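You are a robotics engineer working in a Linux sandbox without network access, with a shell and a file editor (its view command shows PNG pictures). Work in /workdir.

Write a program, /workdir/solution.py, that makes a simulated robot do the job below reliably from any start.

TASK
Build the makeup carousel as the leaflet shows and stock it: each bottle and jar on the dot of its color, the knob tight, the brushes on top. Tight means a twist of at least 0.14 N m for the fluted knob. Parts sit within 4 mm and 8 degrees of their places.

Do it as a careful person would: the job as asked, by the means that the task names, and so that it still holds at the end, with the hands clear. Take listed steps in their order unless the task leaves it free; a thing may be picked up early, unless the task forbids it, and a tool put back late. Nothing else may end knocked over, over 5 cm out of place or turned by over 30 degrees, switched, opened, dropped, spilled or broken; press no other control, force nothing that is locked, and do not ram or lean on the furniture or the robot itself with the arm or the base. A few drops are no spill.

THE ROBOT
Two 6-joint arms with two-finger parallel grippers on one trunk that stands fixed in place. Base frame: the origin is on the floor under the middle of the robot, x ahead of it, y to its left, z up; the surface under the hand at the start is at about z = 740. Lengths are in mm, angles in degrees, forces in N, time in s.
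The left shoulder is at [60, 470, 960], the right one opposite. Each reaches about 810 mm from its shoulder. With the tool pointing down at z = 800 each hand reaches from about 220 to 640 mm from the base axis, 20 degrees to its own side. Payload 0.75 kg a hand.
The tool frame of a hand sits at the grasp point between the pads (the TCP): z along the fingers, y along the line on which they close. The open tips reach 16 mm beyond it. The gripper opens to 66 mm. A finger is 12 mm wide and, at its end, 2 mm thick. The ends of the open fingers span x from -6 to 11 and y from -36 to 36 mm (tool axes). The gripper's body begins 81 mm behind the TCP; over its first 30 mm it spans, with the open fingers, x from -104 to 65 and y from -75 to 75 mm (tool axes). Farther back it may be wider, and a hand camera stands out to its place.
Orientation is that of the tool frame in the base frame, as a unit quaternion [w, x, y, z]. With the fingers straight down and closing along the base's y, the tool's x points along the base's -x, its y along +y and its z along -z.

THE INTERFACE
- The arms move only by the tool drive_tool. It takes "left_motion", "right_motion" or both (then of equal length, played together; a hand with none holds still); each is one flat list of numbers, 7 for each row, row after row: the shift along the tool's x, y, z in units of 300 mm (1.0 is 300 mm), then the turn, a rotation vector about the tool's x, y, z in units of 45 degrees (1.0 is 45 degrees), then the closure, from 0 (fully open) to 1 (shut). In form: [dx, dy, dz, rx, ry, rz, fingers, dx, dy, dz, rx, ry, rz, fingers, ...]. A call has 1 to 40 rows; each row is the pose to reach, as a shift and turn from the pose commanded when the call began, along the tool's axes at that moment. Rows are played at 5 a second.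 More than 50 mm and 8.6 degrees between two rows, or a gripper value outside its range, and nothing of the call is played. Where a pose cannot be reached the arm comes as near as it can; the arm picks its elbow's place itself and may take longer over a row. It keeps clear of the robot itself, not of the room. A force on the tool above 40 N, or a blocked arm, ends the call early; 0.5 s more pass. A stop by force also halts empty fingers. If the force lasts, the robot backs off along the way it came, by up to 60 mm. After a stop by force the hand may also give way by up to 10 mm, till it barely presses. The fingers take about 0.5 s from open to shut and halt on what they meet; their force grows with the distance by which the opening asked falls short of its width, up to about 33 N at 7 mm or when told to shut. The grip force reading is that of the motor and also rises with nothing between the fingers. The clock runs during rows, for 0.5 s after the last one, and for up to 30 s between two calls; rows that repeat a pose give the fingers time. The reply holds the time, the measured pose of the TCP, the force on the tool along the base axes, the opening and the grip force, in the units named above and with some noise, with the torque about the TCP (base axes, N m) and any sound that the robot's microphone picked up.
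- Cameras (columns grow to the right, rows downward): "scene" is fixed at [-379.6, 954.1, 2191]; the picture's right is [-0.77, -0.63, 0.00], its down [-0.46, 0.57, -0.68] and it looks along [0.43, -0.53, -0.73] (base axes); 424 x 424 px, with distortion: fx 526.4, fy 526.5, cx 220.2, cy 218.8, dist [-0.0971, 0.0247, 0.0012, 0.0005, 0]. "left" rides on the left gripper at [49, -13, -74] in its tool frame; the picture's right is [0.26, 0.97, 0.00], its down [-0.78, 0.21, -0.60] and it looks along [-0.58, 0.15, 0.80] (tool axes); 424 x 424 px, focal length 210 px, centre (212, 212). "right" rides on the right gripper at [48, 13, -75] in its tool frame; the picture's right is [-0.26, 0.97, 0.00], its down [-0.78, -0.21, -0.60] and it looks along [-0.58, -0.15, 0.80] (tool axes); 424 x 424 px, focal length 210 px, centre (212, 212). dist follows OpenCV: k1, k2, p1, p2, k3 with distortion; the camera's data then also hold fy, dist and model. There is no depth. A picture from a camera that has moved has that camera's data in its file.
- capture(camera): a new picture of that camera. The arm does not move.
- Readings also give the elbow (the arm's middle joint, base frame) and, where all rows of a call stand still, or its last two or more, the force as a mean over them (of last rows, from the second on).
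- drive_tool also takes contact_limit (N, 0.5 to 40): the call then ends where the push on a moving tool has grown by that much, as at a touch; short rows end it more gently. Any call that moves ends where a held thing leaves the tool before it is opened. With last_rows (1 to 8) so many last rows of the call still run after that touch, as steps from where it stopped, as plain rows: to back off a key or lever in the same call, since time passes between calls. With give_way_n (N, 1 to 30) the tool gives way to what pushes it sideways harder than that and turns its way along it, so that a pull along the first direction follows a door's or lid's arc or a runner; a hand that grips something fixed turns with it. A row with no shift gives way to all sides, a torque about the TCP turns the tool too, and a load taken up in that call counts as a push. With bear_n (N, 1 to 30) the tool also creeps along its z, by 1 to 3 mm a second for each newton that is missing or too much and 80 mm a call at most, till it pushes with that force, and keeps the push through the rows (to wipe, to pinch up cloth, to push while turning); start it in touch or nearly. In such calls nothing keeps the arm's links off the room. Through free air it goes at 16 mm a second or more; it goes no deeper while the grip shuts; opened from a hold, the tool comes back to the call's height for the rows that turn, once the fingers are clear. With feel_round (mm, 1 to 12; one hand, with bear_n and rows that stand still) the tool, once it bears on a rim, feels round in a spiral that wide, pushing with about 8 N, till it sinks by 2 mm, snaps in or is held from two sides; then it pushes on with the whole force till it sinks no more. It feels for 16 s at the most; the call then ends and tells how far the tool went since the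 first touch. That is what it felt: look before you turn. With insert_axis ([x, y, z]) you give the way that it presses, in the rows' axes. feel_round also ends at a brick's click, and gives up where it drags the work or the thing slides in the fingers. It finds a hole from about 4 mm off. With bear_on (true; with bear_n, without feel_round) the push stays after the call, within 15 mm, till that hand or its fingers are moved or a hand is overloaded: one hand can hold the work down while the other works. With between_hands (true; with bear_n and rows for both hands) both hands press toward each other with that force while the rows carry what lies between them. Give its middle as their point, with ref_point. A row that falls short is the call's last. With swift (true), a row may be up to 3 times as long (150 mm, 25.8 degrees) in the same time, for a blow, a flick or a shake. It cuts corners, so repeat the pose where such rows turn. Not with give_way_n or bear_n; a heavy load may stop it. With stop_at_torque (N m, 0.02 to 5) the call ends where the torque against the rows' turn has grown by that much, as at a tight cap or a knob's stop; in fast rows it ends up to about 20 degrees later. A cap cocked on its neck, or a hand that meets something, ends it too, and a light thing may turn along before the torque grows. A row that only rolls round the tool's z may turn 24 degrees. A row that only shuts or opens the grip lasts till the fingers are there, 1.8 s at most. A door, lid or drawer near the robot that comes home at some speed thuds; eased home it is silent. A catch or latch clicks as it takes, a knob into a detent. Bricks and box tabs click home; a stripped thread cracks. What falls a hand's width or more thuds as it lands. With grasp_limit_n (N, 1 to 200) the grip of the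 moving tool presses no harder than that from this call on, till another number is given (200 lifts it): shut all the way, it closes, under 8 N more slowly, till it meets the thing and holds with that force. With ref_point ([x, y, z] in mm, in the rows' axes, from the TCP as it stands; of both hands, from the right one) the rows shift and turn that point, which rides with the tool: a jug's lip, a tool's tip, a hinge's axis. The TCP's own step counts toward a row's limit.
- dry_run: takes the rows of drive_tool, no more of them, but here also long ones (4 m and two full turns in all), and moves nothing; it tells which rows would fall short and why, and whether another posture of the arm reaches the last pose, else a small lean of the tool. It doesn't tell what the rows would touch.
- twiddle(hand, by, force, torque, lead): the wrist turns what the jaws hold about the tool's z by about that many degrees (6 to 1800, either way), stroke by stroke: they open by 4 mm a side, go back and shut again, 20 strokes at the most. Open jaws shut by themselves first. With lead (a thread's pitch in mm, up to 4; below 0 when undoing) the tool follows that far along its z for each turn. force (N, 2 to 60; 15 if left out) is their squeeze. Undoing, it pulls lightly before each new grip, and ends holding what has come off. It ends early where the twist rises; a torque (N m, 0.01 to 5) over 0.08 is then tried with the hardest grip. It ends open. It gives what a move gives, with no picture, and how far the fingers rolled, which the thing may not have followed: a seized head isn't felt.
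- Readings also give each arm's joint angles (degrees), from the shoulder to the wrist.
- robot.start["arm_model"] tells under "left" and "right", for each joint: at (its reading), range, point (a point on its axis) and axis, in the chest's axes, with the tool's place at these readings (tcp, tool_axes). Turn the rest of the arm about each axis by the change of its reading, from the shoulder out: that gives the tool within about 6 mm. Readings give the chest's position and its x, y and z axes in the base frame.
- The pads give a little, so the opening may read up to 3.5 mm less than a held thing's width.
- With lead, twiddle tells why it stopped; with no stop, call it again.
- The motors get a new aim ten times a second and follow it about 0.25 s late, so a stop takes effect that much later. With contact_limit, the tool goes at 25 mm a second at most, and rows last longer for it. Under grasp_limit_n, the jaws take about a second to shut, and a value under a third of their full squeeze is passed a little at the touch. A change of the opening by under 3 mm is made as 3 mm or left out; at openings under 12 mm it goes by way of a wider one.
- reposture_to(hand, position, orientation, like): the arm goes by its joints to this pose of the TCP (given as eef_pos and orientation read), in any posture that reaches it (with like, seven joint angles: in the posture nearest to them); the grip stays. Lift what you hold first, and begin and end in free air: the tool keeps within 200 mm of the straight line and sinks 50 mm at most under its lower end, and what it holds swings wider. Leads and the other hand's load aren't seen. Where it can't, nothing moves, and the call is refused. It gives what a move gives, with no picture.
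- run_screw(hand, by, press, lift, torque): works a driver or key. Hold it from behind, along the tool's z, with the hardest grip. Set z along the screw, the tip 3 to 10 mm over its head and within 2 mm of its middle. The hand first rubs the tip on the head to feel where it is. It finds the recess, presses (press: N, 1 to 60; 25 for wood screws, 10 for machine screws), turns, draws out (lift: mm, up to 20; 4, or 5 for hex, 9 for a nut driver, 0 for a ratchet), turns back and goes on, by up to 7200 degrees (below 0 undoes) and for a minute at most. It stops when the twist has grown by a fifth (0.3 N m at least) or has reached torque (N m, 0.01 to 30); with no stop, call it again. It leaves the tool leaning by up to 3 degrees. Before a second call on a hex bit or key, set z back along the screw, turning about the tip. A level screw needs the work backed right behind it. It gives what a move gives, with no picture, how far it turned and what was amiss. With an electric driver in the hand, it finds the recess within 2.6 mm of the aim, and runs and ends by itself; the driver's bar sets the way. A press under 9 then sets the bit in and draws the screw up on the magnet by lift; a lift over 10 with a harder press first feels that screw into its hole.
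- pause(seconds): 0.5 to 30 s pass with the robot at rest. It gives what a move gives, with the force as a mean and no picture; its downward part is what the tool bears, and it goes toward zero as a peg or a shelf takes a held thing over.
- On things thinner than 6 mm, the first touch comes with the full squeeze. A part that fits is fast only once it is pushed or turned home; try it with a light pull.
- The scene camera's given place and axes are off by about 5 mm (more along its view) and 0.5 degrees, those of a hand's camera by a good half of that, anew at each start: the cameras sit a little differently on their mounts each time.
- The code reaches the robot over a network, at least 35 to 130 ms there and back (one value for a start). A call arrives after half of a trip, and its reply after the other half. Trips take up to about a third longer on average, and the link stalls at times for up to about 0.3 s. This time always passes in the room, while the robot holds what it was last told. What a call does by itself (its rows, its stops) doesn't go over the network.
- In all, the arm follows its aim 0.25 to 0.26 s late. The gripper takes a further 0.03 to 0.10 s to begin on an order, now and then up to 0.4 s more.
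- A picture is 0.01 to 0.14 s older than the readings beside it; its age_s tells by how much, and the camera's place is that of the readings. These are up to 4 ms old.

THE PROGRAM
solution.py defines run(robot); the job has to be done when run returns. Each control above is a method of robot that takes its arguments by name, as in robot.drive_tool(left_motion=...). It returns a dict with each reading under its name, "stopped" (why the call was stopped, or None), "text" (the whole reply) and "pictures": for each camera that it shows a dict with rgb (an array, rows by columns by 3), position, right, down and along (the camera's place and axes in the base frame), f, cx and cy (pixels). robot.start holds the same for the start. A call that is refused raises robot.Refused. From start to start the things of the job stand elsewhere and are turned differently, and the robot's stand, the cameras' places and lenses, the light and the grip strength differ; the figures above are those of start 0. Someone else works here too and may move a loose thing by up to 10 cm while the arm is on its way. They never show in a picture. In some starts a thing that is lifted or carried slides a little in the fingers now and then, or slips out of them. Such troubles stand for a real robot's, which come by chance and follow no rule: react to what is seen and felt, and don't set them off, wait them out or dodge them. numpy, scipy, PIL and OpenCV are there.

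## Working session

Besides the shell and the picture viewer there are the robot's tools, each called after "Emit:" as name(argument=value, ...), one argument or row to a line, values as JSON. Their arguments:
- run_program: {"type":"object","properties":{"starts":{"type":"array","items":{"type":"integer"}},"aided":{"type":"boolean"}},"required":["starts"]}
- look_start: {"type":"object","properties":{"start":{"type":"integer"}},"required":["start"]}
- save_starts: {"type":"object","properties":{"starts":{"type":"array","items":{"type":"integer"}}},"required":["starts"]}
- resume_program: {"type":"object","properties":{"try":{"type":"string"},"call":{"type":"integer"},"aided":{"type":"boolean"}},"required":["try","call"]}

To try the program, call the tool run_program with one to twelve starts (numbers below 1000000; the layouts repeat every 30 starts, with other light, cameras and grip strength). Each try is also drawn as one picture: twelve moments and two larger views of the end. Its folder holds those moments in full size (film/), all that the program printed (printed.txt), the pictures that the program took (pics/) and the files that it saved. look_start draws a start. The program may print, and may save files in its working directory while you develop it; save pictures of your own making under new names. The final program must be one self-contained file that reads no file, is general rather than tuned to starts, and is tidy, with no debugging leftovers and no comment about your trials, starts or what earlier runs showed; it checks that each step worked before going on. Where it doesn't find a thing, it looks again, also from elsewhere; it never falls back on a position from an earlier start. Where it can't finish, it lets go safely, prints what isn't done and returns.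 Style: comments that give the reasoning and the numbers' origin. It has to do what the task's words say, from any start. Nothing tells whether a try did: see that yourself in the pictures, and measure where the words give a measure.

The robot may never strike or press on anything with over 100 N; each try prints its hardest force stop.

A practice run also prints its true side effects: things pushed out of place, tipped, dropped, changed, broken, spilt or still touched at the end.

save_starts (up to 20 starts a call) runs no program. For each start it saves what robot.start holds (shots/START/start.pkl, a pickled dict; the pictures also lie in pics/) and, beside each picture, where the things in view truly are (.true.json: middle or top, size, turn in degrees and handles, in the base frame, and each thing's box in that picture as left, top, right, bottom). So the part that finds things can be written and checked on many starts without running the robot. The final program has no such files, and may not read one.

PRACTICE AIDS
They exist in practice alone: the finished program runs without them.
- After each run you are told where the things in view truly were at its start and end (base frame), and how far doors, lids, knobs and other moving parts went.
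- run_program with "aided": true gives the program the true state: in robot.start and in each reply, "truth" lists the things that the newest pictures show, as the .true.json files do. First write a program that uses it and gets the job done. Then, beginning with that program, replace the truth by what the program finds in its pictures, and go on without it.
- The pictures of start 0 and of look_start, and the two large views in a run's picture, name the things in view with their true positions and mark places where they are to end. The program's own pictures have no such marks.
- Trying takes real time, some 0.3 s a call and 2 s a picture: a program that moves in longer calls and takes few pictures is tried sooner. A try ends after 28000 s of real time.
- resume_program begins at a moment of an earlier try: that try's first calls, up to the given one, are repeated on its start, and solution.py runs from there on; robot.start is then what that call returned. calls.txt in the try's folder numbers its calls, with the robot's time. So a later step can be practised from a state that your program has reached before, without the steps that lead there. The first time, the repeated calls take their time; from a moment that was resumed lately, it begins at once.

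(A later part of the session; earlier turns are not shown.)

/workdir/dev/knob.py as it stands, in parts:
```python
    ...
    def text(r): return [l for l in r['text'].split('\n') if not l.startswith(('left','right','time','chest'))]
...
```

```bash
cd /workdir && cat src/l_job.py
```

```text
# -------------------------------------------------------------------------------- the job

COMFORT = 4.0   # plans that cost more are at the edge of the reach: the thing is moved nearer first
THREAD = 6.9    # how far above the deck the knob rests on the stud before it is turned
STROKE = 150    # how far the wrist rolls each way to turn the knob
TIGHT = 0.2     # N m: the 0.14 that is asked for, and twice the error of the wrist's measure


class Job(Hands):
    """The steps of the leaflet."""

    def __init__(self, robot):
        super().__init__(robot)
        self.tight = False
        self.patience = 40   # troubles in all; steps lie within steps, and their tries would multiply

    def persist(self, step, thing, *details):
        """Does a step; after a trouble, puts things in order, looks again and tries anew."""
        for attempt in range(7):
            try:
                if attempt:
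                    self.recover(thing)
                return step(thing, *details)
            except Trouble as trouble:
                print("Try %d with the %s: %s." % (attempt + 1, thing.name, trouble))
                self.seen()
            self.patience -= 1
            if self.patience <= 0:
                break
        raise Trouble("the %s would not go into its place" % thing.name)

    def recover(self, thing):
        for arm in self.arms:
            if not (arm.grips and arm.held is thing and thing.home):   # a divider is hard to put back
                self.empty(arm)
        if thing.home and thing.parent is thing.home.host:
            found = self.see_rack(thing.parent) or self.find_again(thing.parent)
        else:
            found = thing.parent is not None or self.find_again(thing)
        if not found:
            raise Trouble("the %s is not to be found" % thing.name)

    def empty(self, arm):
        """Frees a hand, whether it still has its load or has lost it."""
        thing = arm.held
        if thing and not arm.grips and thing.home:   # anywhere else, a divider is too flat to be taken
            self.release(arm, thing.home.T, thing.home.host)
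        elif thing and not arm.grips:
            self.release(arm, upright(*thing.spot, TABLE_Z, yaw_of(thing.T)))
        elif thing and thing.home:
            self.insert(arm, thing.home)
        elif thing:
            seats = self.planner.parking(thing, arm, arm)
            seat = next((seat for seat in seats if self.planner.best_turn(arm, seat)), thing.origin)
            if seat is None:
                raise Trouble("there is no place to put the " + thing.name)
            self.set_down(arm, seat)

    def stow(self, thing, seat=None, avoid=()):
        """Puts a thing elsewhere on the table; with a seat, where an arm can take it on to that."""
        way = self.planner.stowage(thing, seat, avoid) or (thing.lies and self.planner.relaying(thing))
        if not way:
            self.make_room(thing)
            raise Trouble("there was no way to move the " + thing.name)
        plan, parking = way
        self.log("stow", thing.name, plan.arm.side, round(plan.cost, 1), parking.T[:2, 3], round(180 - lean_of(plan.grasp)))
        self.pick(thing, plan)
        self.set_down(plan.arm, parking)

    def make_room(self, thing):
        """Takes away the neighbour that hems a thing in the most: the nearer and taller, the more."""
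        middle, avoid = thing.disc[0], [(thing.disc[0], 85)]   # the hand is 160 mm wide
        others = [t for t in self.world.loose() if t is not thing and t.kind not in (FOOT, EMPTY_RACK)]
        for other in sorted(others, key=lambda t: norm(t.spot - middle) - t.kind.radius - t.kind.height / 2)[:3]:
            if self.planner.stowage(other, None, avoid):
                return self.persist(self.stow, other, None, avoid)

    def prepare(self, thing, seat):
        """A plan that takes a thing to a seat, after standing it up or moving it nearer if need be."""
        for _ in range(3):
            if thing.lies:
                self.stow(thing, seat)
        plan = None if thing.lies else self.planner.plan(thing, seat)
        if thing.parent is None and (plan is None or plan.cost > COMFORT):
            self.stow(thing, seat)
            plan = self.planner.plan(thing, seat)
        if plan is None:
            raise Trouble("neither arm can bring the %s to its place" % thing.name)
        self.log("plan", thing.name, plan.arm.side, round(plan.cost, 1), round(180 - lean_of(plan.grasp)))
        return plan

    def place_foot(self, foot):
        """Clears a site that both arms reach well, and slides the foot there."""
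        spot, blockers = self.planner.site()
        for thing in blockers:
            self.persist(self.stow, thing)
        if norm(spot - foot.spot) > 1:
            seat = Seat(None, upright(*spot, TABLE_Z))
            plan = self.planner.plan(foot, seat, lift=30)
            if plan is None:
                raise Trouble("neither arm can move the foot")
            arm = plan.arm
            self.pick(foot, plan)
            try:
                # An outstretched arm cannot lift it, but takes off some of its weight.
                seat = self.planner.best_turn(arm, seat, lift=30) or seat
                arm.line(raised(arm.T, 4), 4, free=False)
                arm.line(self.at(arm, seat, 4), 7, free=False)
                arm.line(self.at(arm, seat, 0), 4, free=False)
                self.log("slid", offset(seat.T, foot.T), arm.reply[arm.side + "_force"])
            finally:
                self.release(arm, upright(*foot.spot, TABLE_Z, yaw_of(foot.T)))
            if not self.spot(foot, arm.look(), 8) or norm(spot - foot.spot) > 15:
                raise Trouble("the foot has not come along")
        self.planner.keep_clear = [(foot.spot, TURNTABLE.radius + 25)]

    def check_foot(self, arm, foot):
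        """Looks at the foot with the arm whose load is going to hide it."""
        if not self.spot(foot, self.view(arm, foot.T[:3, 3], 260), 8):
            if not self.find_again(foot):
                raise Trouble("the foot is not to be found")
            self.persist(self.place_foot, foot)
            raise Trouble("the foot had been moved")

    def fit(self, thing, seat):
        """Takes a thing, from wherever it is, into its seat, and checks that it is there."""
        arm = thing.parent if thing.parent in self.arms else self.planner.nearer_arm(thing.spot)
        if thing.seat is None:
            if arm.held and not self.planner.best_turn(arm, seat):
                self.empty(arm)
            if arm.held is None:
                plan = self.prepare(thing, seat)
                arm = plan.arm
                if seat.guide.kind is FOOT and thing.parent is None:
                    self.check_foot(arm, seat.guide)
                self.pick(thing, plan)
            thing.seat = self.insert(arm, seat)
        self.check_seated(arm, thing)

    def check_seated(self, arm, thing):
        seat, amiss = thing.seat, []
        for turned in (None, 60, -60, 0):
            picture = arm.watcher.look() if turned is None else self.view(arm, thing.ball[0], 210, turned)
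            verdict = self.see_seated(thing, picture)
            if verdict is True:
                return
            amiss += [] if verdict is None else [verdict]
        thing.seat = None
        if len(amiss) > 1:
            thing.put(amiss[-1], seat.host)
            raise Trouble("the %s does not sit right" % thing.name)
        thing.put(upright(*thing.spot, TABLE_Z))
        if not thing.home and self.find_again(thing):
            raise Trouble("the %s has fallen onto the table" % thing.name)
        thing.seat = seat
        thing.put(seat.T, seat.host)
        print("The %s was put in its place, but cannot be made out there." % thing.name)

    def fit_all(self, things, seats):
        """Fills seats with things that are all alike."""
        things, seats = list(things), list(seats)
        while things:
            plans = [[self.planner.plan(thing, seat) for seat in seats] for thing in things]
            costs = np.array([[plan.cost if plan else 100 for plan in row] for row in plans])
            # Of the best pairing, the hardest pair that has a plan goes first, while there is room.
            i, j = max(zip(*linear_sum_assignment(costs)), key=lambda pair: costs[pair] % 100)
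            thing = things.pop(i)
            self.persist(self.fit, thing, seats.pop(j))
            self.mark(thing.name)

    def pockets(self, turntable):
        """The pocket for each kind of bottle and jar, by the colour of its dot."""
        tints = self.world.dot_colours([p for arm in self.arms for p in self.gauge(arm, turntable)])
        if any(tint is None for tint in tints):
            raise Trouble("not all dots are to be seen")
        self.log("dots", np.array(tints).ravel())
        seats = {}
        for kinds in (JARS, LACQUERS, [PERFUME], FOUNDATIONS):
            order = [i for i, (_, name) in enumerate(POCKETS) if kinds[0].name.endswith(name)]
            if len(order) == 2:
                # 1 if the two dots differ just as the two paints do, -1 if the other way round.
                paints = np.subtract(*(PAINTS[kind.name.split()[0]] for kind in kinds))
                sign = (tints[order[0]] - tints[order[1]]) @ paints / (paints @ paints)
                self.log("order", round(sign, 2))
                if abs(sign) < 0.3:
                    raise Trouble("two dots look alike")
                order = order if sign > 0 else order[::-1]
            for kind, i in zip(kinds, order):
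                pocket = upright(*POCKETS[i][0], FLOOR)
                seats[kind] = Seat(turntable, pocket, kind.period, POCKET_TOP - FLOOR, turntable)
        return seats

    @contextlib.contextmanager
    def braced(self, arm):
        """An arm pinches a divider meanwhile, so that the carousel cannot turn."""
        divider, grasp = self.planner.brace(arm)
        self.travel(arm, divider.T @ grasp @ pose((0, 0, -70)))
        arm.open_to(OPEN)
        self.spot(self.world.one(TURNTABLE), arm.look())
        arm.open_to(BRACE_GAP)
        try:
            arm.line(divider.T @ grasp @ pose((0, 0, -25)), 10)
            arm.line(divider.T @ grasp, 6)
            arm.settle(divider.T @ grasp, PAD, (2, 2, 3, 3, 3, 3), 2)
            arm.shut()
            self.log("brace", arm.gap, 180 - lean_of(grasp))
            if not 1.2 < arm.gap < 6:
                raise Trouble("the fingers missed the divider")
            yield
        finally:
            arm.open_to(BRACE_GAP)
            arm.line(divider.T @ grasp @ pose((0, 0, -70)), 10)

    def knob_height(self, knob, picture):
        """Sees how far above the deck the knob is on its stud."""
        deck, fits = knob.parent, []
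        # Screwing down in a hand that stays put, the knob may draw the column and the deck up.
        seen = picture.camera @ self.world.sight(deck, picture, 4, (5, 5, 3, 0.5, 0.5, 4)).T
        deck.slide(seen)
        for height in (-1, 3, THREAD):
            knob.local = upright(0, 0, DECK_FLOOR + height)
            fits.append(self.world.sight(knob, picture, 1, (0.5, 0.5, 2, 0.5, 0.5, 5)))
        fit = max(fits, key=evidence)
        z = (picture.camera @ fit.T)[2, 3]
        knob.local = upright(0, 0, z - deck.T[2, 3])
        self.log("knob", round(z - seen[2, 3] - DECK_FLOOR, 1), round(fit.match, 2), round(seen[2, 3] - deck.T[2, 3], 1))
        if fit.match < 0.5:
            raise Trouble("the knob is not on its stud")
        return z - seen[2, 3] - DECK_FLOOR

    def stroke(self, arm, friction, step):
        """Turns the knob as far as the wrist goes. Returns whether it has become tight."""
        twists = [0]
        while arm.aim[5] < STROKE:
            # Once it bears on the deck, the twist grows by up to 0.025 N m a degree.
            angle = min(arm.aim[5] + (4 if twists[-1] > 0.07 else step), STROKE + 8)
            twists.append(arm.roll(angle) - friction)
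            self.log("twist", round(arm.aim[5]), round(twists[-1], 2))
            # A weak grip may slip before it gets to TIGHT, and then keeps its twist a long way.
            if min(twists[-2:]) > TIGHT or min(twists[-6:]) > TIGHT - 0.035:
                return True
        return False

    def tighten(self, knob):
        helper, arm = self.arms

        def on_knob(above):
            q = arm.reading_for(leaning(carry(knob.T, UP * (KNOB.grip.points[0][2] + PAD[2] + above)), 0, 0))
            return arm.calibration.tool(np.r_[q[:5], -STROKE])

        self.park(arm)
        with self.braced(helper):
            self.travel(arm, on_knob(45))
            arm.open_to(KNOB.grip.width + 18)
            try:
                friction = np.median([arm.roll(angle - STROKE) for angle in range(10, 80, 10)])
                self.log("friction", round(friction, 3))
                arm.roll(-STROKE)
                height = self.knob_height(knob, arm.look())
                arm.line(on_knob(0), 8)
                for _ in range(16):   # twice as many strokes as the thread is long
                    arm.settle(on_knob(0), PAD * (0, 0, 1), (1.7, 1.7, 3, 1.5, 1.5, 10), 3)
                    arm.shut()
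                    tight = self.stroke(arm, friction, 43 if height > 2.5 else 12)
                    arm.roll(arm.q[5])
                    if tight:   # this seats the column, in case it was drawn up
                        arm.line(raised(arm.T, -4), 4, free=False)
                        arm.relax()
                    arm.open_to(KNOB.grip.width + 14)
                    arm.roll(-STROKE)
                    height = self.knob_height(knob, arm.look())
                    if tight and height < 1.5:
                        knob.seat, self.tight = knob.seat._replace(local=knob.local), True
                        return
                raise Trouble("the knob does not get tight")
            finally:
                arm.open_to(KNOB.grip.width + 14)
                arm.line(raised(arm.T, 45), 12)
                self.park(arm)

    def find_kit(self):
        for aside in (0, 20, -20):
            try:
                return self.survey(aside)
            except Trouble as trouble:
                print("Looking over the table: %s." % trouble)
        raise Trouble("the kit is not all to be found")

    def build(self):
        self.find_kit()
        self.mark("survey")
        one, every = self.world.one, self.world.all
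        foot, turntable, column, deck = one(FOOT), one(TURNTABLE), one(COLUMN), one(DECK)
        self.persist(self.place_foot, foot)
        self.mark("foot")
        self.fit_all(every(RING), [Seat(foot, upright(0, 0, 14), 0, 37, foot, 2.6)])
        # Turned so that the left hand can later hold a divider with an easy wrist.
        yaw = heading(SHOULDER["left"][:2] - foot.spot) - 52 - yaw_of(foot.T)
        self.fit_all([turntable], [Seat(foot, upright(0, 0, 26, yaw), 90, 25, foot, 2.6)])
        for kind, seat in self.persist(self.pockets, turntable).items():
            self.fit_all(every(kind), [seat])
        self.fit_all([column], [Seat(turntable, upright(0, 0, FLOOR), 90, 32, turntable)])
        grooves = [upright(0, 0, 0, yaw) @ upright(60.5, 0, FLOOR) for yaw in range(0, 360, 90)]
        self.fit_all(every(DIVIDER), [Seat(turntable, T, 360, 100, turntable, chamfer=3.5) for T in grooves])
        self.fit_all([deck], [Seat(column, upright(0, 0, 102), 90, 5, turntable)])
        self.fit_all(every(KNOB), [Seat(deck, upright(0, 0, DECK_FLOOR + THREAD), 0, 7.2, deck)])
        self.persist(self.tighten, one(KNOB))
        self.mark("tight")
        self.fit_all(every(BRUSH), [Seat(deck, upright(*at, DECK_FLOOR), 0, 13, deck, chamfer=4.5) for at in CUPS])
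        for brush in every(BRUSH):   # a hand may have brushed against one of the earlier ones
            self.persist(self.fit, brush, brush.seat)

    def leave(self):
        """Empties both hands and takes them clear."""
        for arm in self.arms:
            try:
                self.empty(arm)
            except Trouble:
                if arm.held:   # straight down, onto whatever is there
                    with contextlib.suppress(Trouble):
                        self.lower(arm, Seat(None, pose((*arm.held.spot, TABLE_Z), arm.held.T[:3, :3])))
                    self.release(arm, arm.held.T)
        for arm in self.arms:
            if self.world.table:
                self.park(arm)

    def undone(self):
        """What is not done yet."""
        if self.world.table is None:
            return ["nothing is built"]
        parts = [t.name for t in self.world.things if t.seat is None and t.kind not in (FOOT, EMPTY_RACK)]
        return ["the %s is not in its place" % name for name in parts] + ["the knob is not tight"] * (not self.tight)


def run(robot):
    job = Job(robot)
    for phase in (job.build, job.leave):
        try:
            phase()
        except Exception as trouble:   # whatever it is, the hands still have to let go
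            print("Giving up: %s." % trouble)
    print("Not done: " + "; ".join(job.undone()) + "." if job.undone() else "The carousel is built and stocked.")
```

```bash
cd /workdir && python3 - <<'E'
from PIL import Image, ImageDraw
n=[518,520,535,537,539,558]
im=Image.new('RGB',(3*560,2*560))
for i,k in enumerate(n):
    p=Image.open(f'runs/045_start124/pics/{k}_right.png').convert('RGB').resize((560,560),Image.LANCZOS)
    ImageDraw.Draw(p).text((5,5),str(k),fill=(255,255,0))
    im.paste(p,(i%3*560,i//3*560))
im.save('v/a.png')
E
cat src/i_world.py
```

```text
# ------------------------------------------------------------------------- the world model

class Thing:
    """A part and where it is: on the table, on another thing, or in a hand (its parent)."""

    def __init__(self, kind, T, parent=None):
        self.kind, self.name = kind, kind.name
        self.seat = None   # where it has been built in
        self.home = None   # for a part that cannot stand by itself: where it can be put back
        self.origin = None   # where on the table it was last taken from
        self.tried = []    # the tool's poses in which it could not be taken
        self.put(T, parent)

    def put(self, T, parent=None):
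        self.parent = parent
        self.local = T if parent is None else inverse(parent.T) @ T

    @contextlib.contextmanager
    def supposed(self, T):
        """For planning ahead: meanwhile it is taken to be at T."""
        before = self.parent, self.local
        self.put(T)
        yield
        self.parent, self.local = before

    def slide(self, T):
        """Moves it toward a pose as far as it goes by sliding and turning on what it rests on."""
        level = unturned(self.T)
        d = offset(self.T @ level, T @ level)
        self.put(shifted(spun(self.T, d[5]), (*d[:2], 0)), self.parent)

    @property
    def T(self):
        return self.local if self.parent is None else self.parent.T @ self.local

    @property
    def spot(self):
        return self.T[:2, 3]

    @property
    def lies(self):
        return lean_of(self.T) > 45

    @property
    def inverted(self):
        return lean_of(self.T) > 135

    @property
    def ball(self):
        """The middle and the radius of a ball that holds it."""
        return carry(self.T, UP * self.kind.height / 2), np.hypot(self.kind.radius, self.kind.height / 2)

    @property
    def disc(self):
        """The middle and the radius of the patch of table that it takes up."""
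        middle, radius = self.ball
        return middle[:2], radius if self.lies else self.kind.radius

    def depth(self, T):
        """How far the fingertips of a tool at T reach below its top."""
        return carry(self.T, self.kind.balls[:, :3])[:, 2].max() - carry(T, PAD)[2] + 9


class Seat(collections.namedtuple("Seat", "host local period entry guide play chamfer",
                                  defaults=(0, 0.0, None, 1.3, 6.5))):
    """A place where a part is to go: its pose on a host (None for the table), after what turn the
    part fits again (0: any), how far above the seat it first touches, the thing to aim by, from
    how far aside the part still finds its way in, and how deep it may sink on a miss."""

    @property
    def T(self):
        return self.local if self.host is None else self.host.T @ self.local

    @property
    def inside(self):
        """Below this height, the part is past the chamfers."""
        return self.entry - min(self.chamfer, self.entry / 2)

    def turned(self, degrees):
        return self._replace(local=self.local @ upright(0, 0, 0, degrees))


class Table:
    """Where the table top is bare, as two pictures at least show, and where something tall stands."""
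    CELL = 5.0
    CORNER = np.array([100.0, -850.0])

    def __init__(self, pictures, things):
        cells = np.moveaxis(np.mgrid[:170, :340], 0, -1) * self.CELL + self.CORNER
        votes = np.zeros(cells.shape[:2], int)
        for p in pictures:
            points = carry(inverse(p.camera), np.insert(cells, 2, TABLE_Z, axis=-1))
            pixels = p.project(points)
            shown = p.shows(pixels) & (points[..., 2] > 50)
            u, v = np.moveaxis(np.rint(pixels).astype(int) * shown[..., None], -1, 0)
            votes += shown & (likeness(p.tints[v, u], "table") > 0.5)
        known = np.any([np.linalg.norm(cells - t.spot, axis=-1) < t.kind.radius + 12 for t in things], 0)
        speck = np.ones((3, 3), np.uint8)
        other = cv2.morphologyEx((~known & (votes < 2)).astype(np.uint8), cv2.MORPH_OPEN, speck)
        # Toward the robot the table just ends. Elsewhere the leaflet or a wall stands in the way.
        tall = (~known & (votes < 1) & ((cells[..., 0] > 480) | (cells[..., 1] < -560))).astype(np.uint8)
        tall = cv2.morphologyEx(tall, cv2.MORPH_OPEN, np.ones((7, 7), np.uint8))
        self.bare, self.open = (cv2.distanceTransform(1 - m, cv2.DIST_L2, 5) * self.CELL for m in (other, tall))

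    def read(self, layer, points):
        i = np.clip(np.rint((points[..., :2] - self.CORNER) / self.CELL).astype(int), 0, np.array(layer.shape) - 1)
        return layer[i[..., 0], i[..., 1]]

    def room(self, spots):
        """How far the table reaches round each spot."""
        return self.read(self.bare, spots)

    def distance(self, points):
        """How far points are from the walls and the leaflet, which is 270 mm high."""
        apart = self.read(self.open, points)
        return np.where(points[:, 1] < -560, apart, np.maximum(apart, points[:, 2] - 1020))


def room_to_stand(balls):
    """How far balls are from the robot's plate, and from the wide foot and the tower of each arm.
    The sizes are those at which dry_run finds the way barred."""
    x, y, z, radius = balls.T
    off_axis = np.hypot(x - 60, np.abs(y) - 470)
    parts = ((x - 172, z - 835), (off_axis - 109, z - 895), (off_axis - 76, z - 1020))
    return (np.max(parts, 1) - radius).min()


class World:
    """All that is known of the things on the table."""

    def __init__(self):
        self.things = []
        self.table = None

    def loose(self):
        return [t for t in self.things if t.parent is None]

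    def clearance(self, balls, apart=(), enough=30.0):
        """The least distance between balls and anything but the table top and the things apart."""
        least = min(enough, room_to_stand(balls), (self.table.distance(balls[:, :3]) - balls[:, 3]).min())
        for thing in self.things:
            if thing not in apart:
                middle, radius = thing.ball
                near = balls[np.linalg.norm(balls[:, :3] - middle, axis=1) - balls[:, 3] < radius + least]
                if len(near):
                    gaps = thing.kind.shape.distance(carry(inverse(thing.T), near[:, :3])) - near[:, 3]
                    least = min(least, gaps.min())
        return least

    def one(self, kind):
        return self.all(kind)[0]

    def all(self, kind):
        return [t for t in self.things if t.kind is kind]

    def riders(self, thing):
        return [t for t in self.things if t.parent is thing]

    def shape(self, thing):
        """What a thing is looked for by. The rack is mostly hidden by its dividers, so they count
        too. So does the turntable's column, which is much nearer to a camera above."""
        if thing.kind is EMPTY_RACK:
            return rack_shape([t.local for t in self.riders(thing)])
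        if any(t.kind is COLUMN and t.seat for t in self.riders(thing)):
            return thing.kind.shape.joined(COLUMN.shape, FLOOR)
        return thing.kind.shape

    def in_the_way(self, thing, camera):
        """The shapes, with their poses in the camera's frame, that may hide some of a thing."""
        def cone(t):
            middle, radius = t.ball
            ray = middle - camera[:3, 3]
            return unit(ray), np.arcsin(min(1.0, radius / norm(ray)))

        (way, width), back = cone(thing), inverse(camera)
        return [(t.kind.shape, back @ t.T) for t in self.things
                if t is not thing and not (t.parent is thing and thing.kind is EMPTY_RACK)
                and np.arccos(np.clip(cone(t)[0] @ way, -1, 1)) < cone(t)[1] + width]

    def best_views(self, thing, pictures):
        weights = [thing.kind.colour_score(p, thing.spot[None], 2)[1][0] for p in pictures]
        return [pictures[i] for i in np.argsort(weights)[::-1] if weights[i] > 0.1]

    def find_turn(self, thing, pictures, turns, span, pivot=None):
        """Gives a thing the one of some turns at which its edges best agree with the pictures."""
        poses = [spun(thing.T, by, pivot) for by in turns]
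        if pictures and len(poses) > 1:
            shape = self.shape(thing)
            scores = [[score for score, _ in p.search(shape, inverse(p.camera) @ poses, span)] for p in pictures]
            thing.put(poses[np.sum(scores, 0).argmax()], thing.parent)

    def sight(self, thing, picture, span, spreads=(6, 6, 6, 2, 2, 5)):
        """Fits a thing to a picture, up to span pixels from where it is expected. The spreads of
        its pose hold in the base's axes."""
        shape, others = self.shape(thing), self.in_the_way(thing, picture.camera)
        expected = inverse(picture.camera) @ thing.T
        (_, start), = picture.search(shape, [expected], span, others)
        return picture.fit(shape, expected, firmness(spreads, unturned(thing.T)), others, start=start)

    def sight_among(self, thing, picture, poses, span, prior):
        """The best fit of a thing near any of many poses."""
        shape, others = self.shape(thing), self.in_the_way(thing, picture.camera)
        poses = inverse(picture.camera) @ poses
        results = picture.search(shape, poses, span, others)
        best = np.argsort([-score for score, _ in results])[:6]
        return max((picture.fit(shape, poses[i], prior, others, start=results[i][1]) for i in best), key=evidence)

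    def locate(self, thing, pictures, least=0.2, lost=False):
        """Puts a thing where the pictures best show one on the table, if they do so with the least
        merit. Returns whether they do. One that is lost may also have toppled."""
        kind, before, offers = thing.kind, thing.T, []
        others = [t for t in self.things if thing not in (t, t.parent)]
        taken = [(t.disc[0], t.kind.radius) for t in others if t.T[2, 3] < TABLE_Z + 30]
        if lost:   # a gold cap must not pass for the knob, nor the leaflet for the column
            pictures = [p.without(others) for p in pictures]
        ways = [(kind, [np.eye(4)])] + TOPPLED.get(kind, []) * lost + [(RACK, QUARTERS)] * (kind is EMPTY_RACK)
        for finder, rests in ways:
            turns = np.arange(0, max(kind.period, 1) if finder is kind else 90, min(6, 300 / kind.radius))
            spots = [(score, spot) for score, spot in finder.likely_spots(pictures, taken, 5, before[:2, 3])
                     if not lost or self.table.room(spot) > 12]
            for (score, spot), rest in itertools.product(spots, rests):
                if score > max(0.25, 0.6 * spots[0][0]):
                    thing.put(upright(*spot, TABLE_Z) @ rest)
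                    views = self.best_views(thing, pictures)[:3]
                    self.find_turn(thing, views[:2], turns, finder.doubt, (*spot, 0))
                    fits = [self.sight(thing, p, finder.doubt) for p in views]
                    merit = score * np.mean([fit.match for fit in fits] or [0]) ** 2
                    if merit < least:
                        continue
                    if lost:
                        thing.slide(views[0].camera @ fits[0].T)
                    if lost and kind in TOPPLED:
                        # Its edges alone hardly tell one end from the other. Its paints do, and
                        # that it cannot lie within a neighbour.
                        merit *= np.mean([p.paint_match(kind.shape, f.T, kind.height) for p, f in zip(views, fits)])
                        merit *= np.clip(1.3 + self.clearance(moved_balls(thing.T, kind.balls), [thing]) / 10, 0.1, 1)
                    offers.append((merit, thing.T))
        thing.put(max(offers, key=lambda offer: offer[0], default=(0, before))[1])
        return bool(offers)

    def search(self, kinds, pictures):
        """Starts anew, with a thing of each kind that the pictures show. Returns the kinds that they don't."""
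        earlier, self.things, missing = {t.kind: t.T for t in self.things}, [], []
        for kind in kinds:
            thing = Thing(kind, earlier.get(kind, np.eye(4)))
            if self.locate(thing, pictures):
                self.things.append(thing)
            else:
                missing.append(kind)
        return missing

    def dot_colours(self, pictures):
        """The tint of the dot in each of the turntable's pockets."""
        turntable, tints = self.one(TURNTABLE), []
        for at, _ in POCKETS:
            points, seen = np.c_[polygon(6, at), np.full(24, FLOOR + 0.5)], []
            for p in pictures:
                T = inverse(p.camera) @ turntable.T
                pixels = p.project(carry(T, points))
                shown = p.shows(pixels) & (carry(T, points)[:, 2] > 30)
                for shape, where in [(TURNTABLE.shape, T), *self.in_the_way(turntable, p.camera)]:
                    shown &= shape.cast(carry(inverse(where) @ T, points), inverse(where)[:3, 3], -0.4)[0] < 0
                u, v = np.rint(pixels[shown]).astype(int).T
                seen += list(p.tints[v, u])
            tints.append(np.median(seen, 0) if seen else None)
        return tints

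    def refine(self, pictures, own_fingers):
        """Fits the calibrations and the places of the things to the edges in all pictures."""
        views = {t: self.best_views(t, pictures) for t in self.things}
        for rough in (True, False):
            sightings = [Sighting(p.calibration, p.q, t, self.sight(t, p, t.kind.doubt if rough else 1))
                         for t in views for p in views[t]]
            places = {t: t.T for t in self.things}
            adjust(own_fingers + [s for s in sightings if s.fit.match > 0.55], places)
            for thing, T in places.items():
                thing.put(upright(*T[:2, 3], TABLE_Z, yaw_of(T)))

    def unpack_rack(self):
        """From now on, the dividers are things of their own."""
        rack = self.one(RACK)
        rack.kind = EMPTY_RACK
        for slot in RACK_SLOTS:
            self.things.append(Thing(DIVIDER, rack.T @ slot, rack))
            self.things[-1].home = Seat(rack, slot, 180, 16, rack)
```

View /workdir/v/a.png

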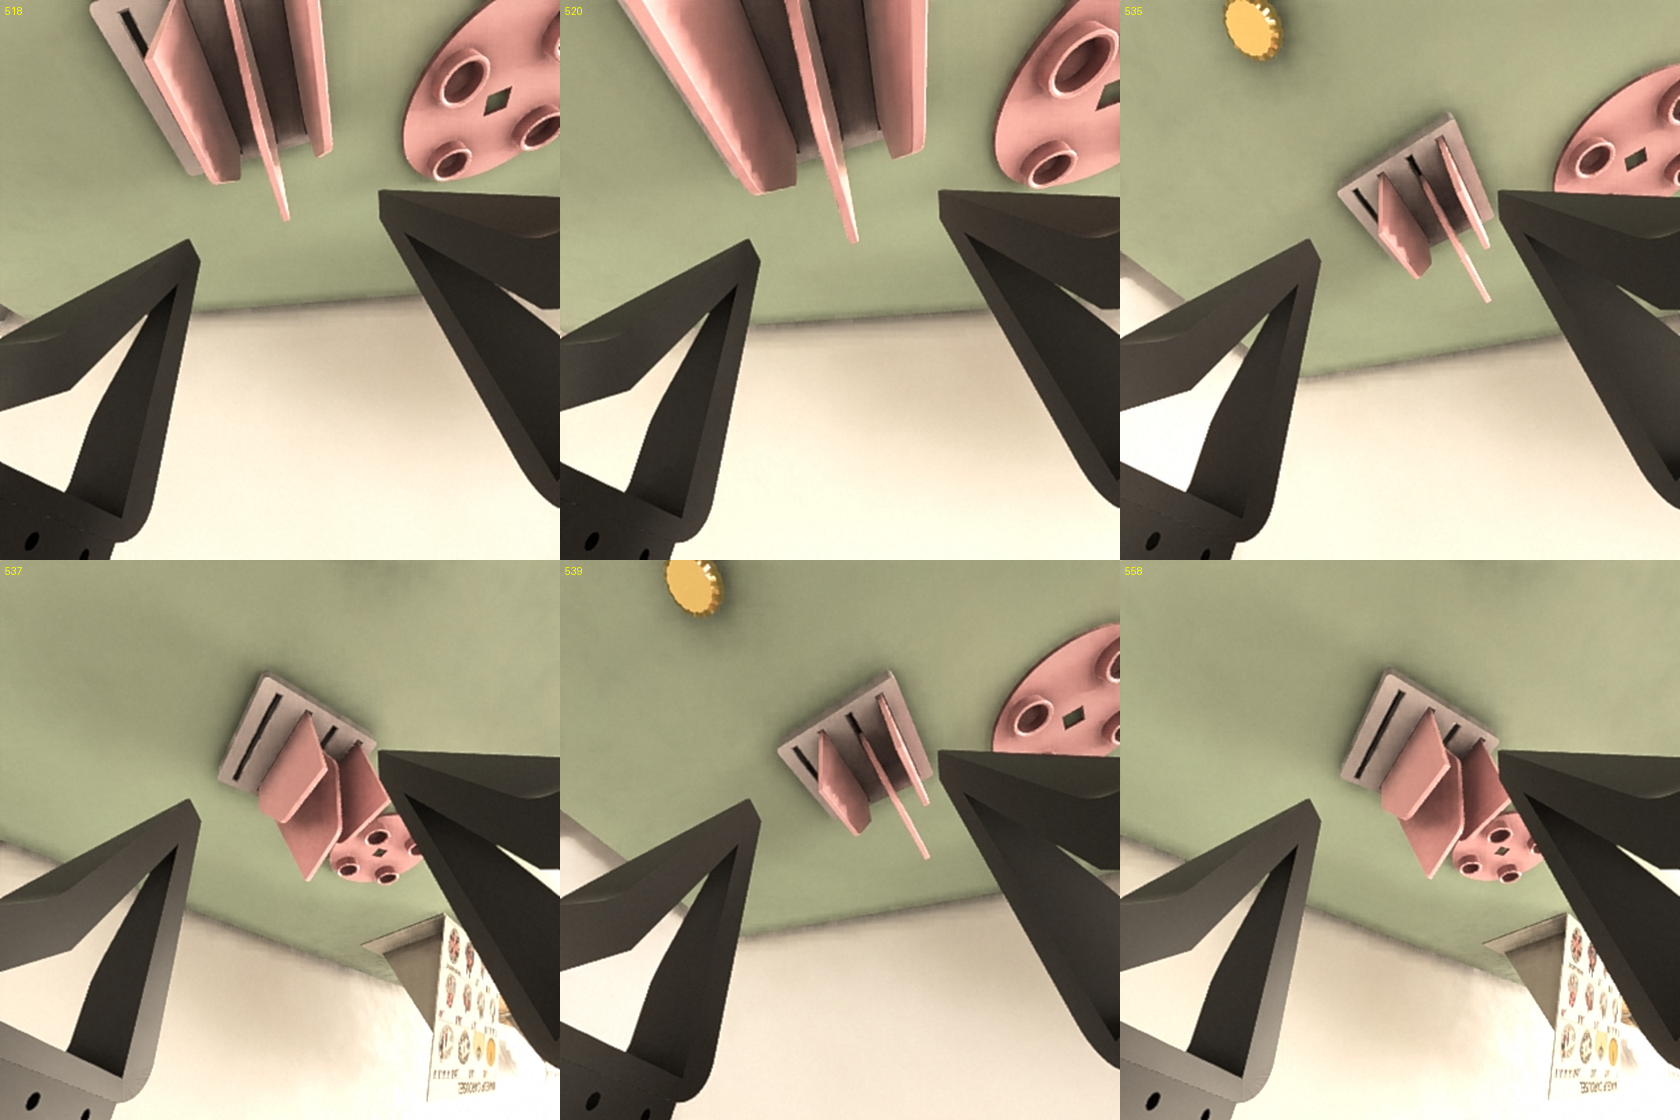

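```bash
cd /workdir && cat src/g_arm.py; sed -n 1,110p src/h_find.py
```

```text
# -------------------------------------------------------------------------------- motion

OPEN = 66.0
PAD = np.array([1.5, 0.0, 8.0])   # the middle of the pads, in the tool's frame
STIFFNESS = np.array([0.75, 4.6, 4.0, 1.4, 0.65, 0.18])   # N m for a degree between aim and reading
# Friction: by how many degrees each joint's aim leads its reading at rest (row 0), while it
# moves up (row 1) and while it moves down (row -1), and how much a short move of it scatters.
LEAD = np.array([[0, -0.15, 0, 0, 0, 0], [0.1, 0.95, 0.45, 0.35, 0.22, 0.2], [-0.1, 0.15, -0.45, -0.35, -0.22, -0.2]])
SHOULDER_LEAD = (0, -0.1, -0.22)   # in the same rows: what each N m of the arm's own weight adds
SHOULDER_LIMIT = 11.6   # N m of weight; under more, the shoulder does not rise
SCATTER = np.array([0.06, 0.15, 0.15, 0.2, 0.13, 0.15])


class Trouble(Exception):
    """A step did not work; the message says how."""


class Arm:
    """One arm. It takes true poses, and makes up for its readings' errors and its friction."""

    def __init__(self, robot, side):
        self.robot, self.side = robot, side
        self.calibration = Calibration(side)
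        self.closure = 0.0
        self.held, self.width = None, 0.0   # its load, and how wide that is between the pads
        self.skew = None   # while it watches the other hand: the shift that makes the two see alike
        self.mate = None
        self.note(robot.start)
        self.aim = self.q.copy()
        self.bias = np.zeros(6)   # what the last moves needed on top of LEAD

    def note(self, reply):
        self.reply = reply
        self.q = read_joints(self.side, reply)
        self.gap = reply[self.side + "_finger_gap"]
        if self.mate and self.mate.reply is not reply:   # an arm at rest creeps by millimetres
            self.mate.note(reply)

    @property
    def T(self):
        return self.calibration.tool(self.q)

    @property
    def watcher(self):
        """The arm whose camera best shows how this one's load meets its seat."""
        return self if self.mate.skew is None else self.mate

    @property
    def mass(self):
        return self.held.kind.mass if self.held else 0.0

    def balls(self, q, gap):
        """Balls that fill the hand and the forearm."""
        T, joints = self.calibration.tool(q), chain(self.side, self.calibration.true_joints(q))[1]
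        hand = hand_balls(self.side, round(gap))
        forearm = np.c_[np.linspace(joints[3], joints[2], 8), np.full(8, 40)]
        return np.vstack([np.c_[carry(T, hand[:, :3]), hand[:, 3]], forearm])

    def reading_for(self, T):
        q = self.calibration.reading_for(T)
        if q is None:
            raise Trouble("the %s arm cannot reach there" % self.side)
        return q

    def lead(self, q, ways):
        weight = gravity_load(self.side, q)
        lead = LEAD[ways, np.arange(6)] + self.bias - (gravity_load(self.side, q, self.mass) - weight) / STIFFNESS
        lead[1] = min(lead[1] + SHOULDER_LEAD[ways[1]] * weight[1], 69.8 - q[1])   # its range ends at 70
        return lead

    def play(self, aims, **options):
        """Plays joint aims as rows. Returns False if the robot ended the call early."""
        # Within the limits for a row. Under a heavy load, haste reads as a force and stops the call.
        steps, longest = [self.aim], 40 if self.mass < 0.2 else 16
        for aim in aims:
            d = offset(chain(self.side, steps[-1])[0], chain(self.side, aim)[0])
            rolls = np.array_equal(steps[-1][:5], aim[:5])
            n = 1 + int(max(norm(d[:3]) / longest, norm(d[3:]) / (16 if rolls else 7.5)))
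            steps += list(np.linspace(steps[-1], aim, n + 1)[1:])
        # Twenty rows turn by less than half a circle, so their rotation vectors stay unambiguous.
        for first in range(1, len(steps), 20):
            start, batch = chain(self.side, self.aim)[0], steps[first:first + 20]
            rows = [np.r_[offset(start, chain(self.side, aim)[0]) / np.repeat((300, 45), 3), self.closure]
                    for aim in batch]
            try:
                self.note(self.robot.drive_tool(**{self.side + "_motion": np.ravel(rows).tolist()}, **options))
            except self.robot.Refused as refusal:
                raise Trouble("a move was refused (%s)" % refusal)
            if self.reply["stopped"] or "out of reach" in self.reply["text"]:
                self.take_aim()
                return False
            self.aim = batch[-1]
        return True

    def take_aim(self):
        """Rows count from the commanded pose. Where a call has left that unknown, this sets it."""
        self.aim = self.q.copy()
        at, turned, joints = (self.reply[self.side + key] for key in ("_eef_pos", "_orientation", "_joint angles"))
        with contextlib.suppress(self.robot.Refused):
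            self.note(self.robot.reposture_to(hand=self.side, position=at, orientation=turned, like=joints))

    @property
    def grips(self):
        # The pads give by up to 3.5 mm, and by 1.3 mm on the thin dividers.
        return self.held is not None and self.gap > max(self.width - 5, 1.2)

    def track(self, readings, free=True):
        """Leads the joints through a list of readings. In free air, it learns from how they follow."""
        aims, before, ways, runs, self.skew = [], self.q, np.zeros(6, int), np.zeros(6), None
        for q in readings:
            step = np.where(np.abs(q - before) > 0.03, q - before, 0)
            runs = np.where(step * ways < 0, 0, runs) + np.abs(step)
            ways = np.where(step != 0, np.sign(step).astype(int), ways)
            before = before + step
            aims.append(q + self.lead(q, ways))
        finished = self.play(aims + aims[-1:])
        if self.held and not self.grips:
            raise Trouble("the %s slipped out of the fingers" % self.held.name)
        if not finished:
            raise Trouble("the %s arm was stopped" % self.side)
        if free:
            self.bias += 0.5 * np.clip(readings[-1] - self.q, -1, 1) * (ways != 0)

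    def straight(self, A, B, step):
        """Readings along the straight way between two poses, with a gentle start and end."""
        d = offset(A, B)
        n = 2 + int(1.5 * max(norm(d[:3]) / step, norm(d[3:]) / 7))
        return [self.reading_for(A @ nudge(d * share)) for share in eased(n)]

    def line(self, T, step=25, free=True):
        self.track(self.straight(self.T, T, step), free)

    def settle(self, T, point, spreads, tries=8):
        """Corrects until a point that rides with the tool is where it would be with the tool at T,
        to within spreads (shifts and turns in the base's axes)."""
        frame = pose(point, T[:3, :3].T)
        for attempt in range(tries + 1):
            miss = offset(self.T @ frame, T @ frame) / spreads
            # That is five times the scatter of a move, and more force than friction feigns.
            if attempt and miss[2] * spreads[2] < -5 and self.reply[self.side + "_force"][2] > 7:
                self.relax()
                raise Trouble("the %s hand has come down on something" % self.side)
            if norm(miss) < 1 or attempt == tries:
                return
            J = transfer(inverse(frame)) @ jacobian(self.side, self.q) / np.array(spreads)[:, None]
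            # Each joint that moves adds its scatter, so as few as possible are to move.
            offers = []
            for chosen in itertools.product((0, 1), repeat=6):
                A = J * chosen
                step = np.linalg.solve(A.T @ A + np.eye(6) / 4, A.T @ miss)
                offers.append((norm(miss - A @ step) ** 2 + norm(A * SCATTER) ** 2, step))
            self.track([self.q + min(offers[1:], key=lambda offer: offer[0])[1]])

    def roll(self, angle):
        """Rolls the downward hand to an angle. Returns the twist (N m) that the wrist then bears,
        its own friction included: the mean of what its lag and the torque reading tell."""
        for step in np.linspace(self.aim[5], angle, 2 + int(abs(angle - self.aim[5]) / 160))[1:]:
            if not self.play([np.r_[self.aim[:5], step]] * 2):
                raise Trouble("the %s wrist was stopped" % self.side)
        return ((self.aim[5] - self.q[5]) * STIFFNESS[5] + self.reply[self.side + "_torque"][2]) / 2

    def open_to(self, gap):
        if abs(self.closure - (1 - min(gap, OPEN) / OPEN)) > 0.01:
            self.closure = 1 - min(gap, OPEN) / OPEN
            self.play([self.aim] * 2)

    def shut(self):
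        self.closure = 1.0
        self.play([self.aim] * 2, grasp_limit_n=200)

    def relax(self):
        """Stops pressing on what the hand has met."""
        self.play([self.q + self.lead(self.q, np.zeros(6, int))] * 2)

    def look(self):
        picture = Picture(self.robot.capture(camera=self.side)["pictures"][self.side], self.calibration, self.q)
        picture.cover_fingers(self.gap)
        if self.skew is not None:
            picture.skew = self.skew
        return picture


def eased(n):
    return (1 - np.cos(np.pi * np.arange(1, n + 1) / n)) / 2


def swing(a, b):
    """Readings between two postures, by the joints."""
    n = 2 + int(1.5 * np.max(np.abs(b - a) / (4, 4, 5, 7, 7, 7)))
    return [a + (b - a) * share for share in eased(n)]


# ------------------------------------------------------------------------ finding things

# Where the pads go on a part, how wide it is there, and the turns at which they lie flat on it
# (a period as for parts). The fingertips reach 9 mm lower than these points. With the tool's best
# tilt, its camera sees past the part's top to its foot.
Grip = collections.namedtuple("Grip", "points width period tilt", defaults=[0])


class Kind:
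    """A sort of part. It looks the same after a turn by its period; 0 means that it is round.
    Its mass (kg) is what an arm has to bear, and its lead the point that enters its seat first."""

    def __init__(self, name, shape, radius, height, period=0, grip=None, mass=0.05, proxy=None, lead=(0, 0, 0)):
        self.name, self.shape, self.radius, self.height, self.period = name, shape, radius, height, period
        self.grip, self.mass, self.lead = grip, mass, lead
        self.proxy = proxy or shape   # what its colours are looked for with
        self.doubt = 12 if proxy else 4   # px by which the colours alone may misplace it

    def balls(self):
        """Points all over it, as balls without a radius."""
        points = self.shape.edges(np.array([1e4, 0, 0]))[:, :3]
        low = points * (1, 1, 0)
        points = np.vstack([points, low, low * 0.5])
        _, first = np.unique(np.rint(points / (4 + self.radius / 7)), axis=0, return_index=True)
        return np.c_[points[first], np.zeros(len(first))]

    def width(self, grasp):
        """How wide it is between the pads of a tool that has this pose in its frame."""
        pads = carry(grasp, [PAD + (x, 0, z) for x in (-4, 0, 4) for z in (-4, 0, 4)])
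        return 2e4 * self.shape.cast(pads, carry(grasp, (0, 1e4, 0)))[1].max()

    @functools.cache
    def pattern(self, slant):
        """Points on the part and on the table round it, with their paints and weights, for an eye
        that lies toward +x, slant degrees from straight above. They hold for any turn of the part."""
        R = turn(1, slant)
        middle = UP * self.height / 2
        eye = middle + R[:, 2] * 420
        half = 1.25 * np.hypot(self.radius, self.height / 2 * R[0, 2]) + 8
        u, v = np.meshgrid(*[np.linspace(-half, half, 41)] * 2)
        rays = middle + np.outer(u, R[:, 0]) + np.outer(v, R[:, 1]) - eye
        ground = eye - rays * (eye[2] / rays[:, 2:])
        names = np.array([str(paint) for paint, _, _ in self.proxy.solids] + ["ground"])
        casts = [self.proxy.cast(ground @ turn(2, yaw), eye @ turn(2, yaw)) for yaw in (0, 30, 60, 90)]
        seen = np.array([names[which] for which, _ in casts])
        paints = np.where((seen == seen[0]).all(0), seen[0], "None")
        away = cv2.distanceTransform((seen == "ground").all(0).reshape(u.shape).astype(np.uint8), cv2.DIST_L2, 3)
        away = away.ravel() * half / 20
        paints[(paints == "ground") & ((away < 3) | (away > 8 + half / 20))] = "None"
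        points = ground + casts[0][1][:, None] * (eye - ground)
        groups = {p: np.flatnonzero(paints == p) for p in sorted(set(paints) - {"None"})}
        shares = {p: np.sqrt(len(i)) for p, i in groups.items() if p != "ground"}
        shares["ground"] = 0.4 * sum(shares.values())
        pattern = []
        for paint, i in groups.items():
            share = shares[paint] / sum(shares.values())
            i = i[np.random.RandomState(0).permutation(len(i))[:int(4 + 60 * share)]]
            pattern.append((paint, points[i], share))
        return pattern

    def colour_score(self, picture, spots, thinning=1):
        """For each spot on the table: how much the picture looks as if the part stood there
        (0 to 1), and how much that view counts."""
        camera = picture.camera
        back = inverse(camera)
        feet = np.c_[spots, np.full(len(spots), TABLE_Z)]
        to_eye = camera[:3, 3] - feet - UP * self.height / 2
        distance = np.linalg.norm(to_eye, axis=1)
        slants = 10 * np.rint(np.degrees(np.arccos(to_eye[:, 2] / distance)) / 10).astype(int)
        middles = carry(back, feet + UP * self.height / 2)
        in_view = (middles[:, 2] > 30) & (np.abs(middles[:, :2]).max(1) < middles[:, 2] + self.radius)
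        score, cover = np.zeros((2, len(spots)))
        for slant in np.unique(slants[in_view & (slants <= 60)]):
            i = np.flatnonzero(in_view & (slants == slant))
            toward = unit(to_eye[i] * (1, 1, 0))
            axes = np.stack([toward, np.cross(UP, toward), toward * 0 + UP], 1) @ camera[:3, :3]
            for paint, points, share in self.pattern(int(slant)):
                pixels = picture.project(carry(back, feet[i])[:, None] + points[::thinning] @ axes)
                shown = picture.shows(pixels)
                u, v = np.moveaxis(np.rint(pixels).astype(int) * shown[..., None], -1, 0)
                # A geometric mean over the paints, so that each of them has to be there.
                alike = ((likeness(picture.tints[v, u], paint) * shown).sum(1) + 0.03) / (shown.sum(1) + 0.1)
                score[i] += share * np.log(np.maximum(alike, 0.01))
                cover[i] += share * shown.mean(1)
        return np.exp(score) * (cover > 0), np.clip(2 * cover - 1, 0, 1) * np.minimum(350 / distance, 1.5) ** 2

    def likely_spots(self, pictures, taken=(), count=1, last=(0, 0)):
        """The spots on the table, clear of the (spot, radius) that are taken, where the pictures
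        together best show the part: (score, spot). Its last known spot is looked at first."""
        def agreement(spots, thinning):
            scores, weights = np.moveaxis([self.colour_score(p, spots, thinning) for p in pictures], 1, 0)
            return (scores * weights).sum(0) / (weights.sum(0) + 0.03 * len(pictures))

        def grid(middle, half, step):
            x, y = np.meshgrid(*(m + np.arange(-(h // step), h // step + 1) * step for m, h in zip(middle, half)))
            return np.c_[x.ravel(), y.ravel()]

        step = 4 + self.radius // 4
        spots = grid((455, 0), (305, 700), step)   # all that the arms reach of the table
        for at, radius in taken:
            spots = spots[np.linalg.norm(spots - at, axis=1) > self.radius + radius - 6]
        rough, found = agreement(spots, 4), []
        seeds = [last] if np.linalg.norm(spots - last, axis=1).min() < step else []
        for _ in range(count):
            seeds.append(spots[rough.argmax()])
            rough[np.linalg.norm(spots - seeds[-1], axis=1) < 2 * self.radius] = -1
        for spot in seeds:
```

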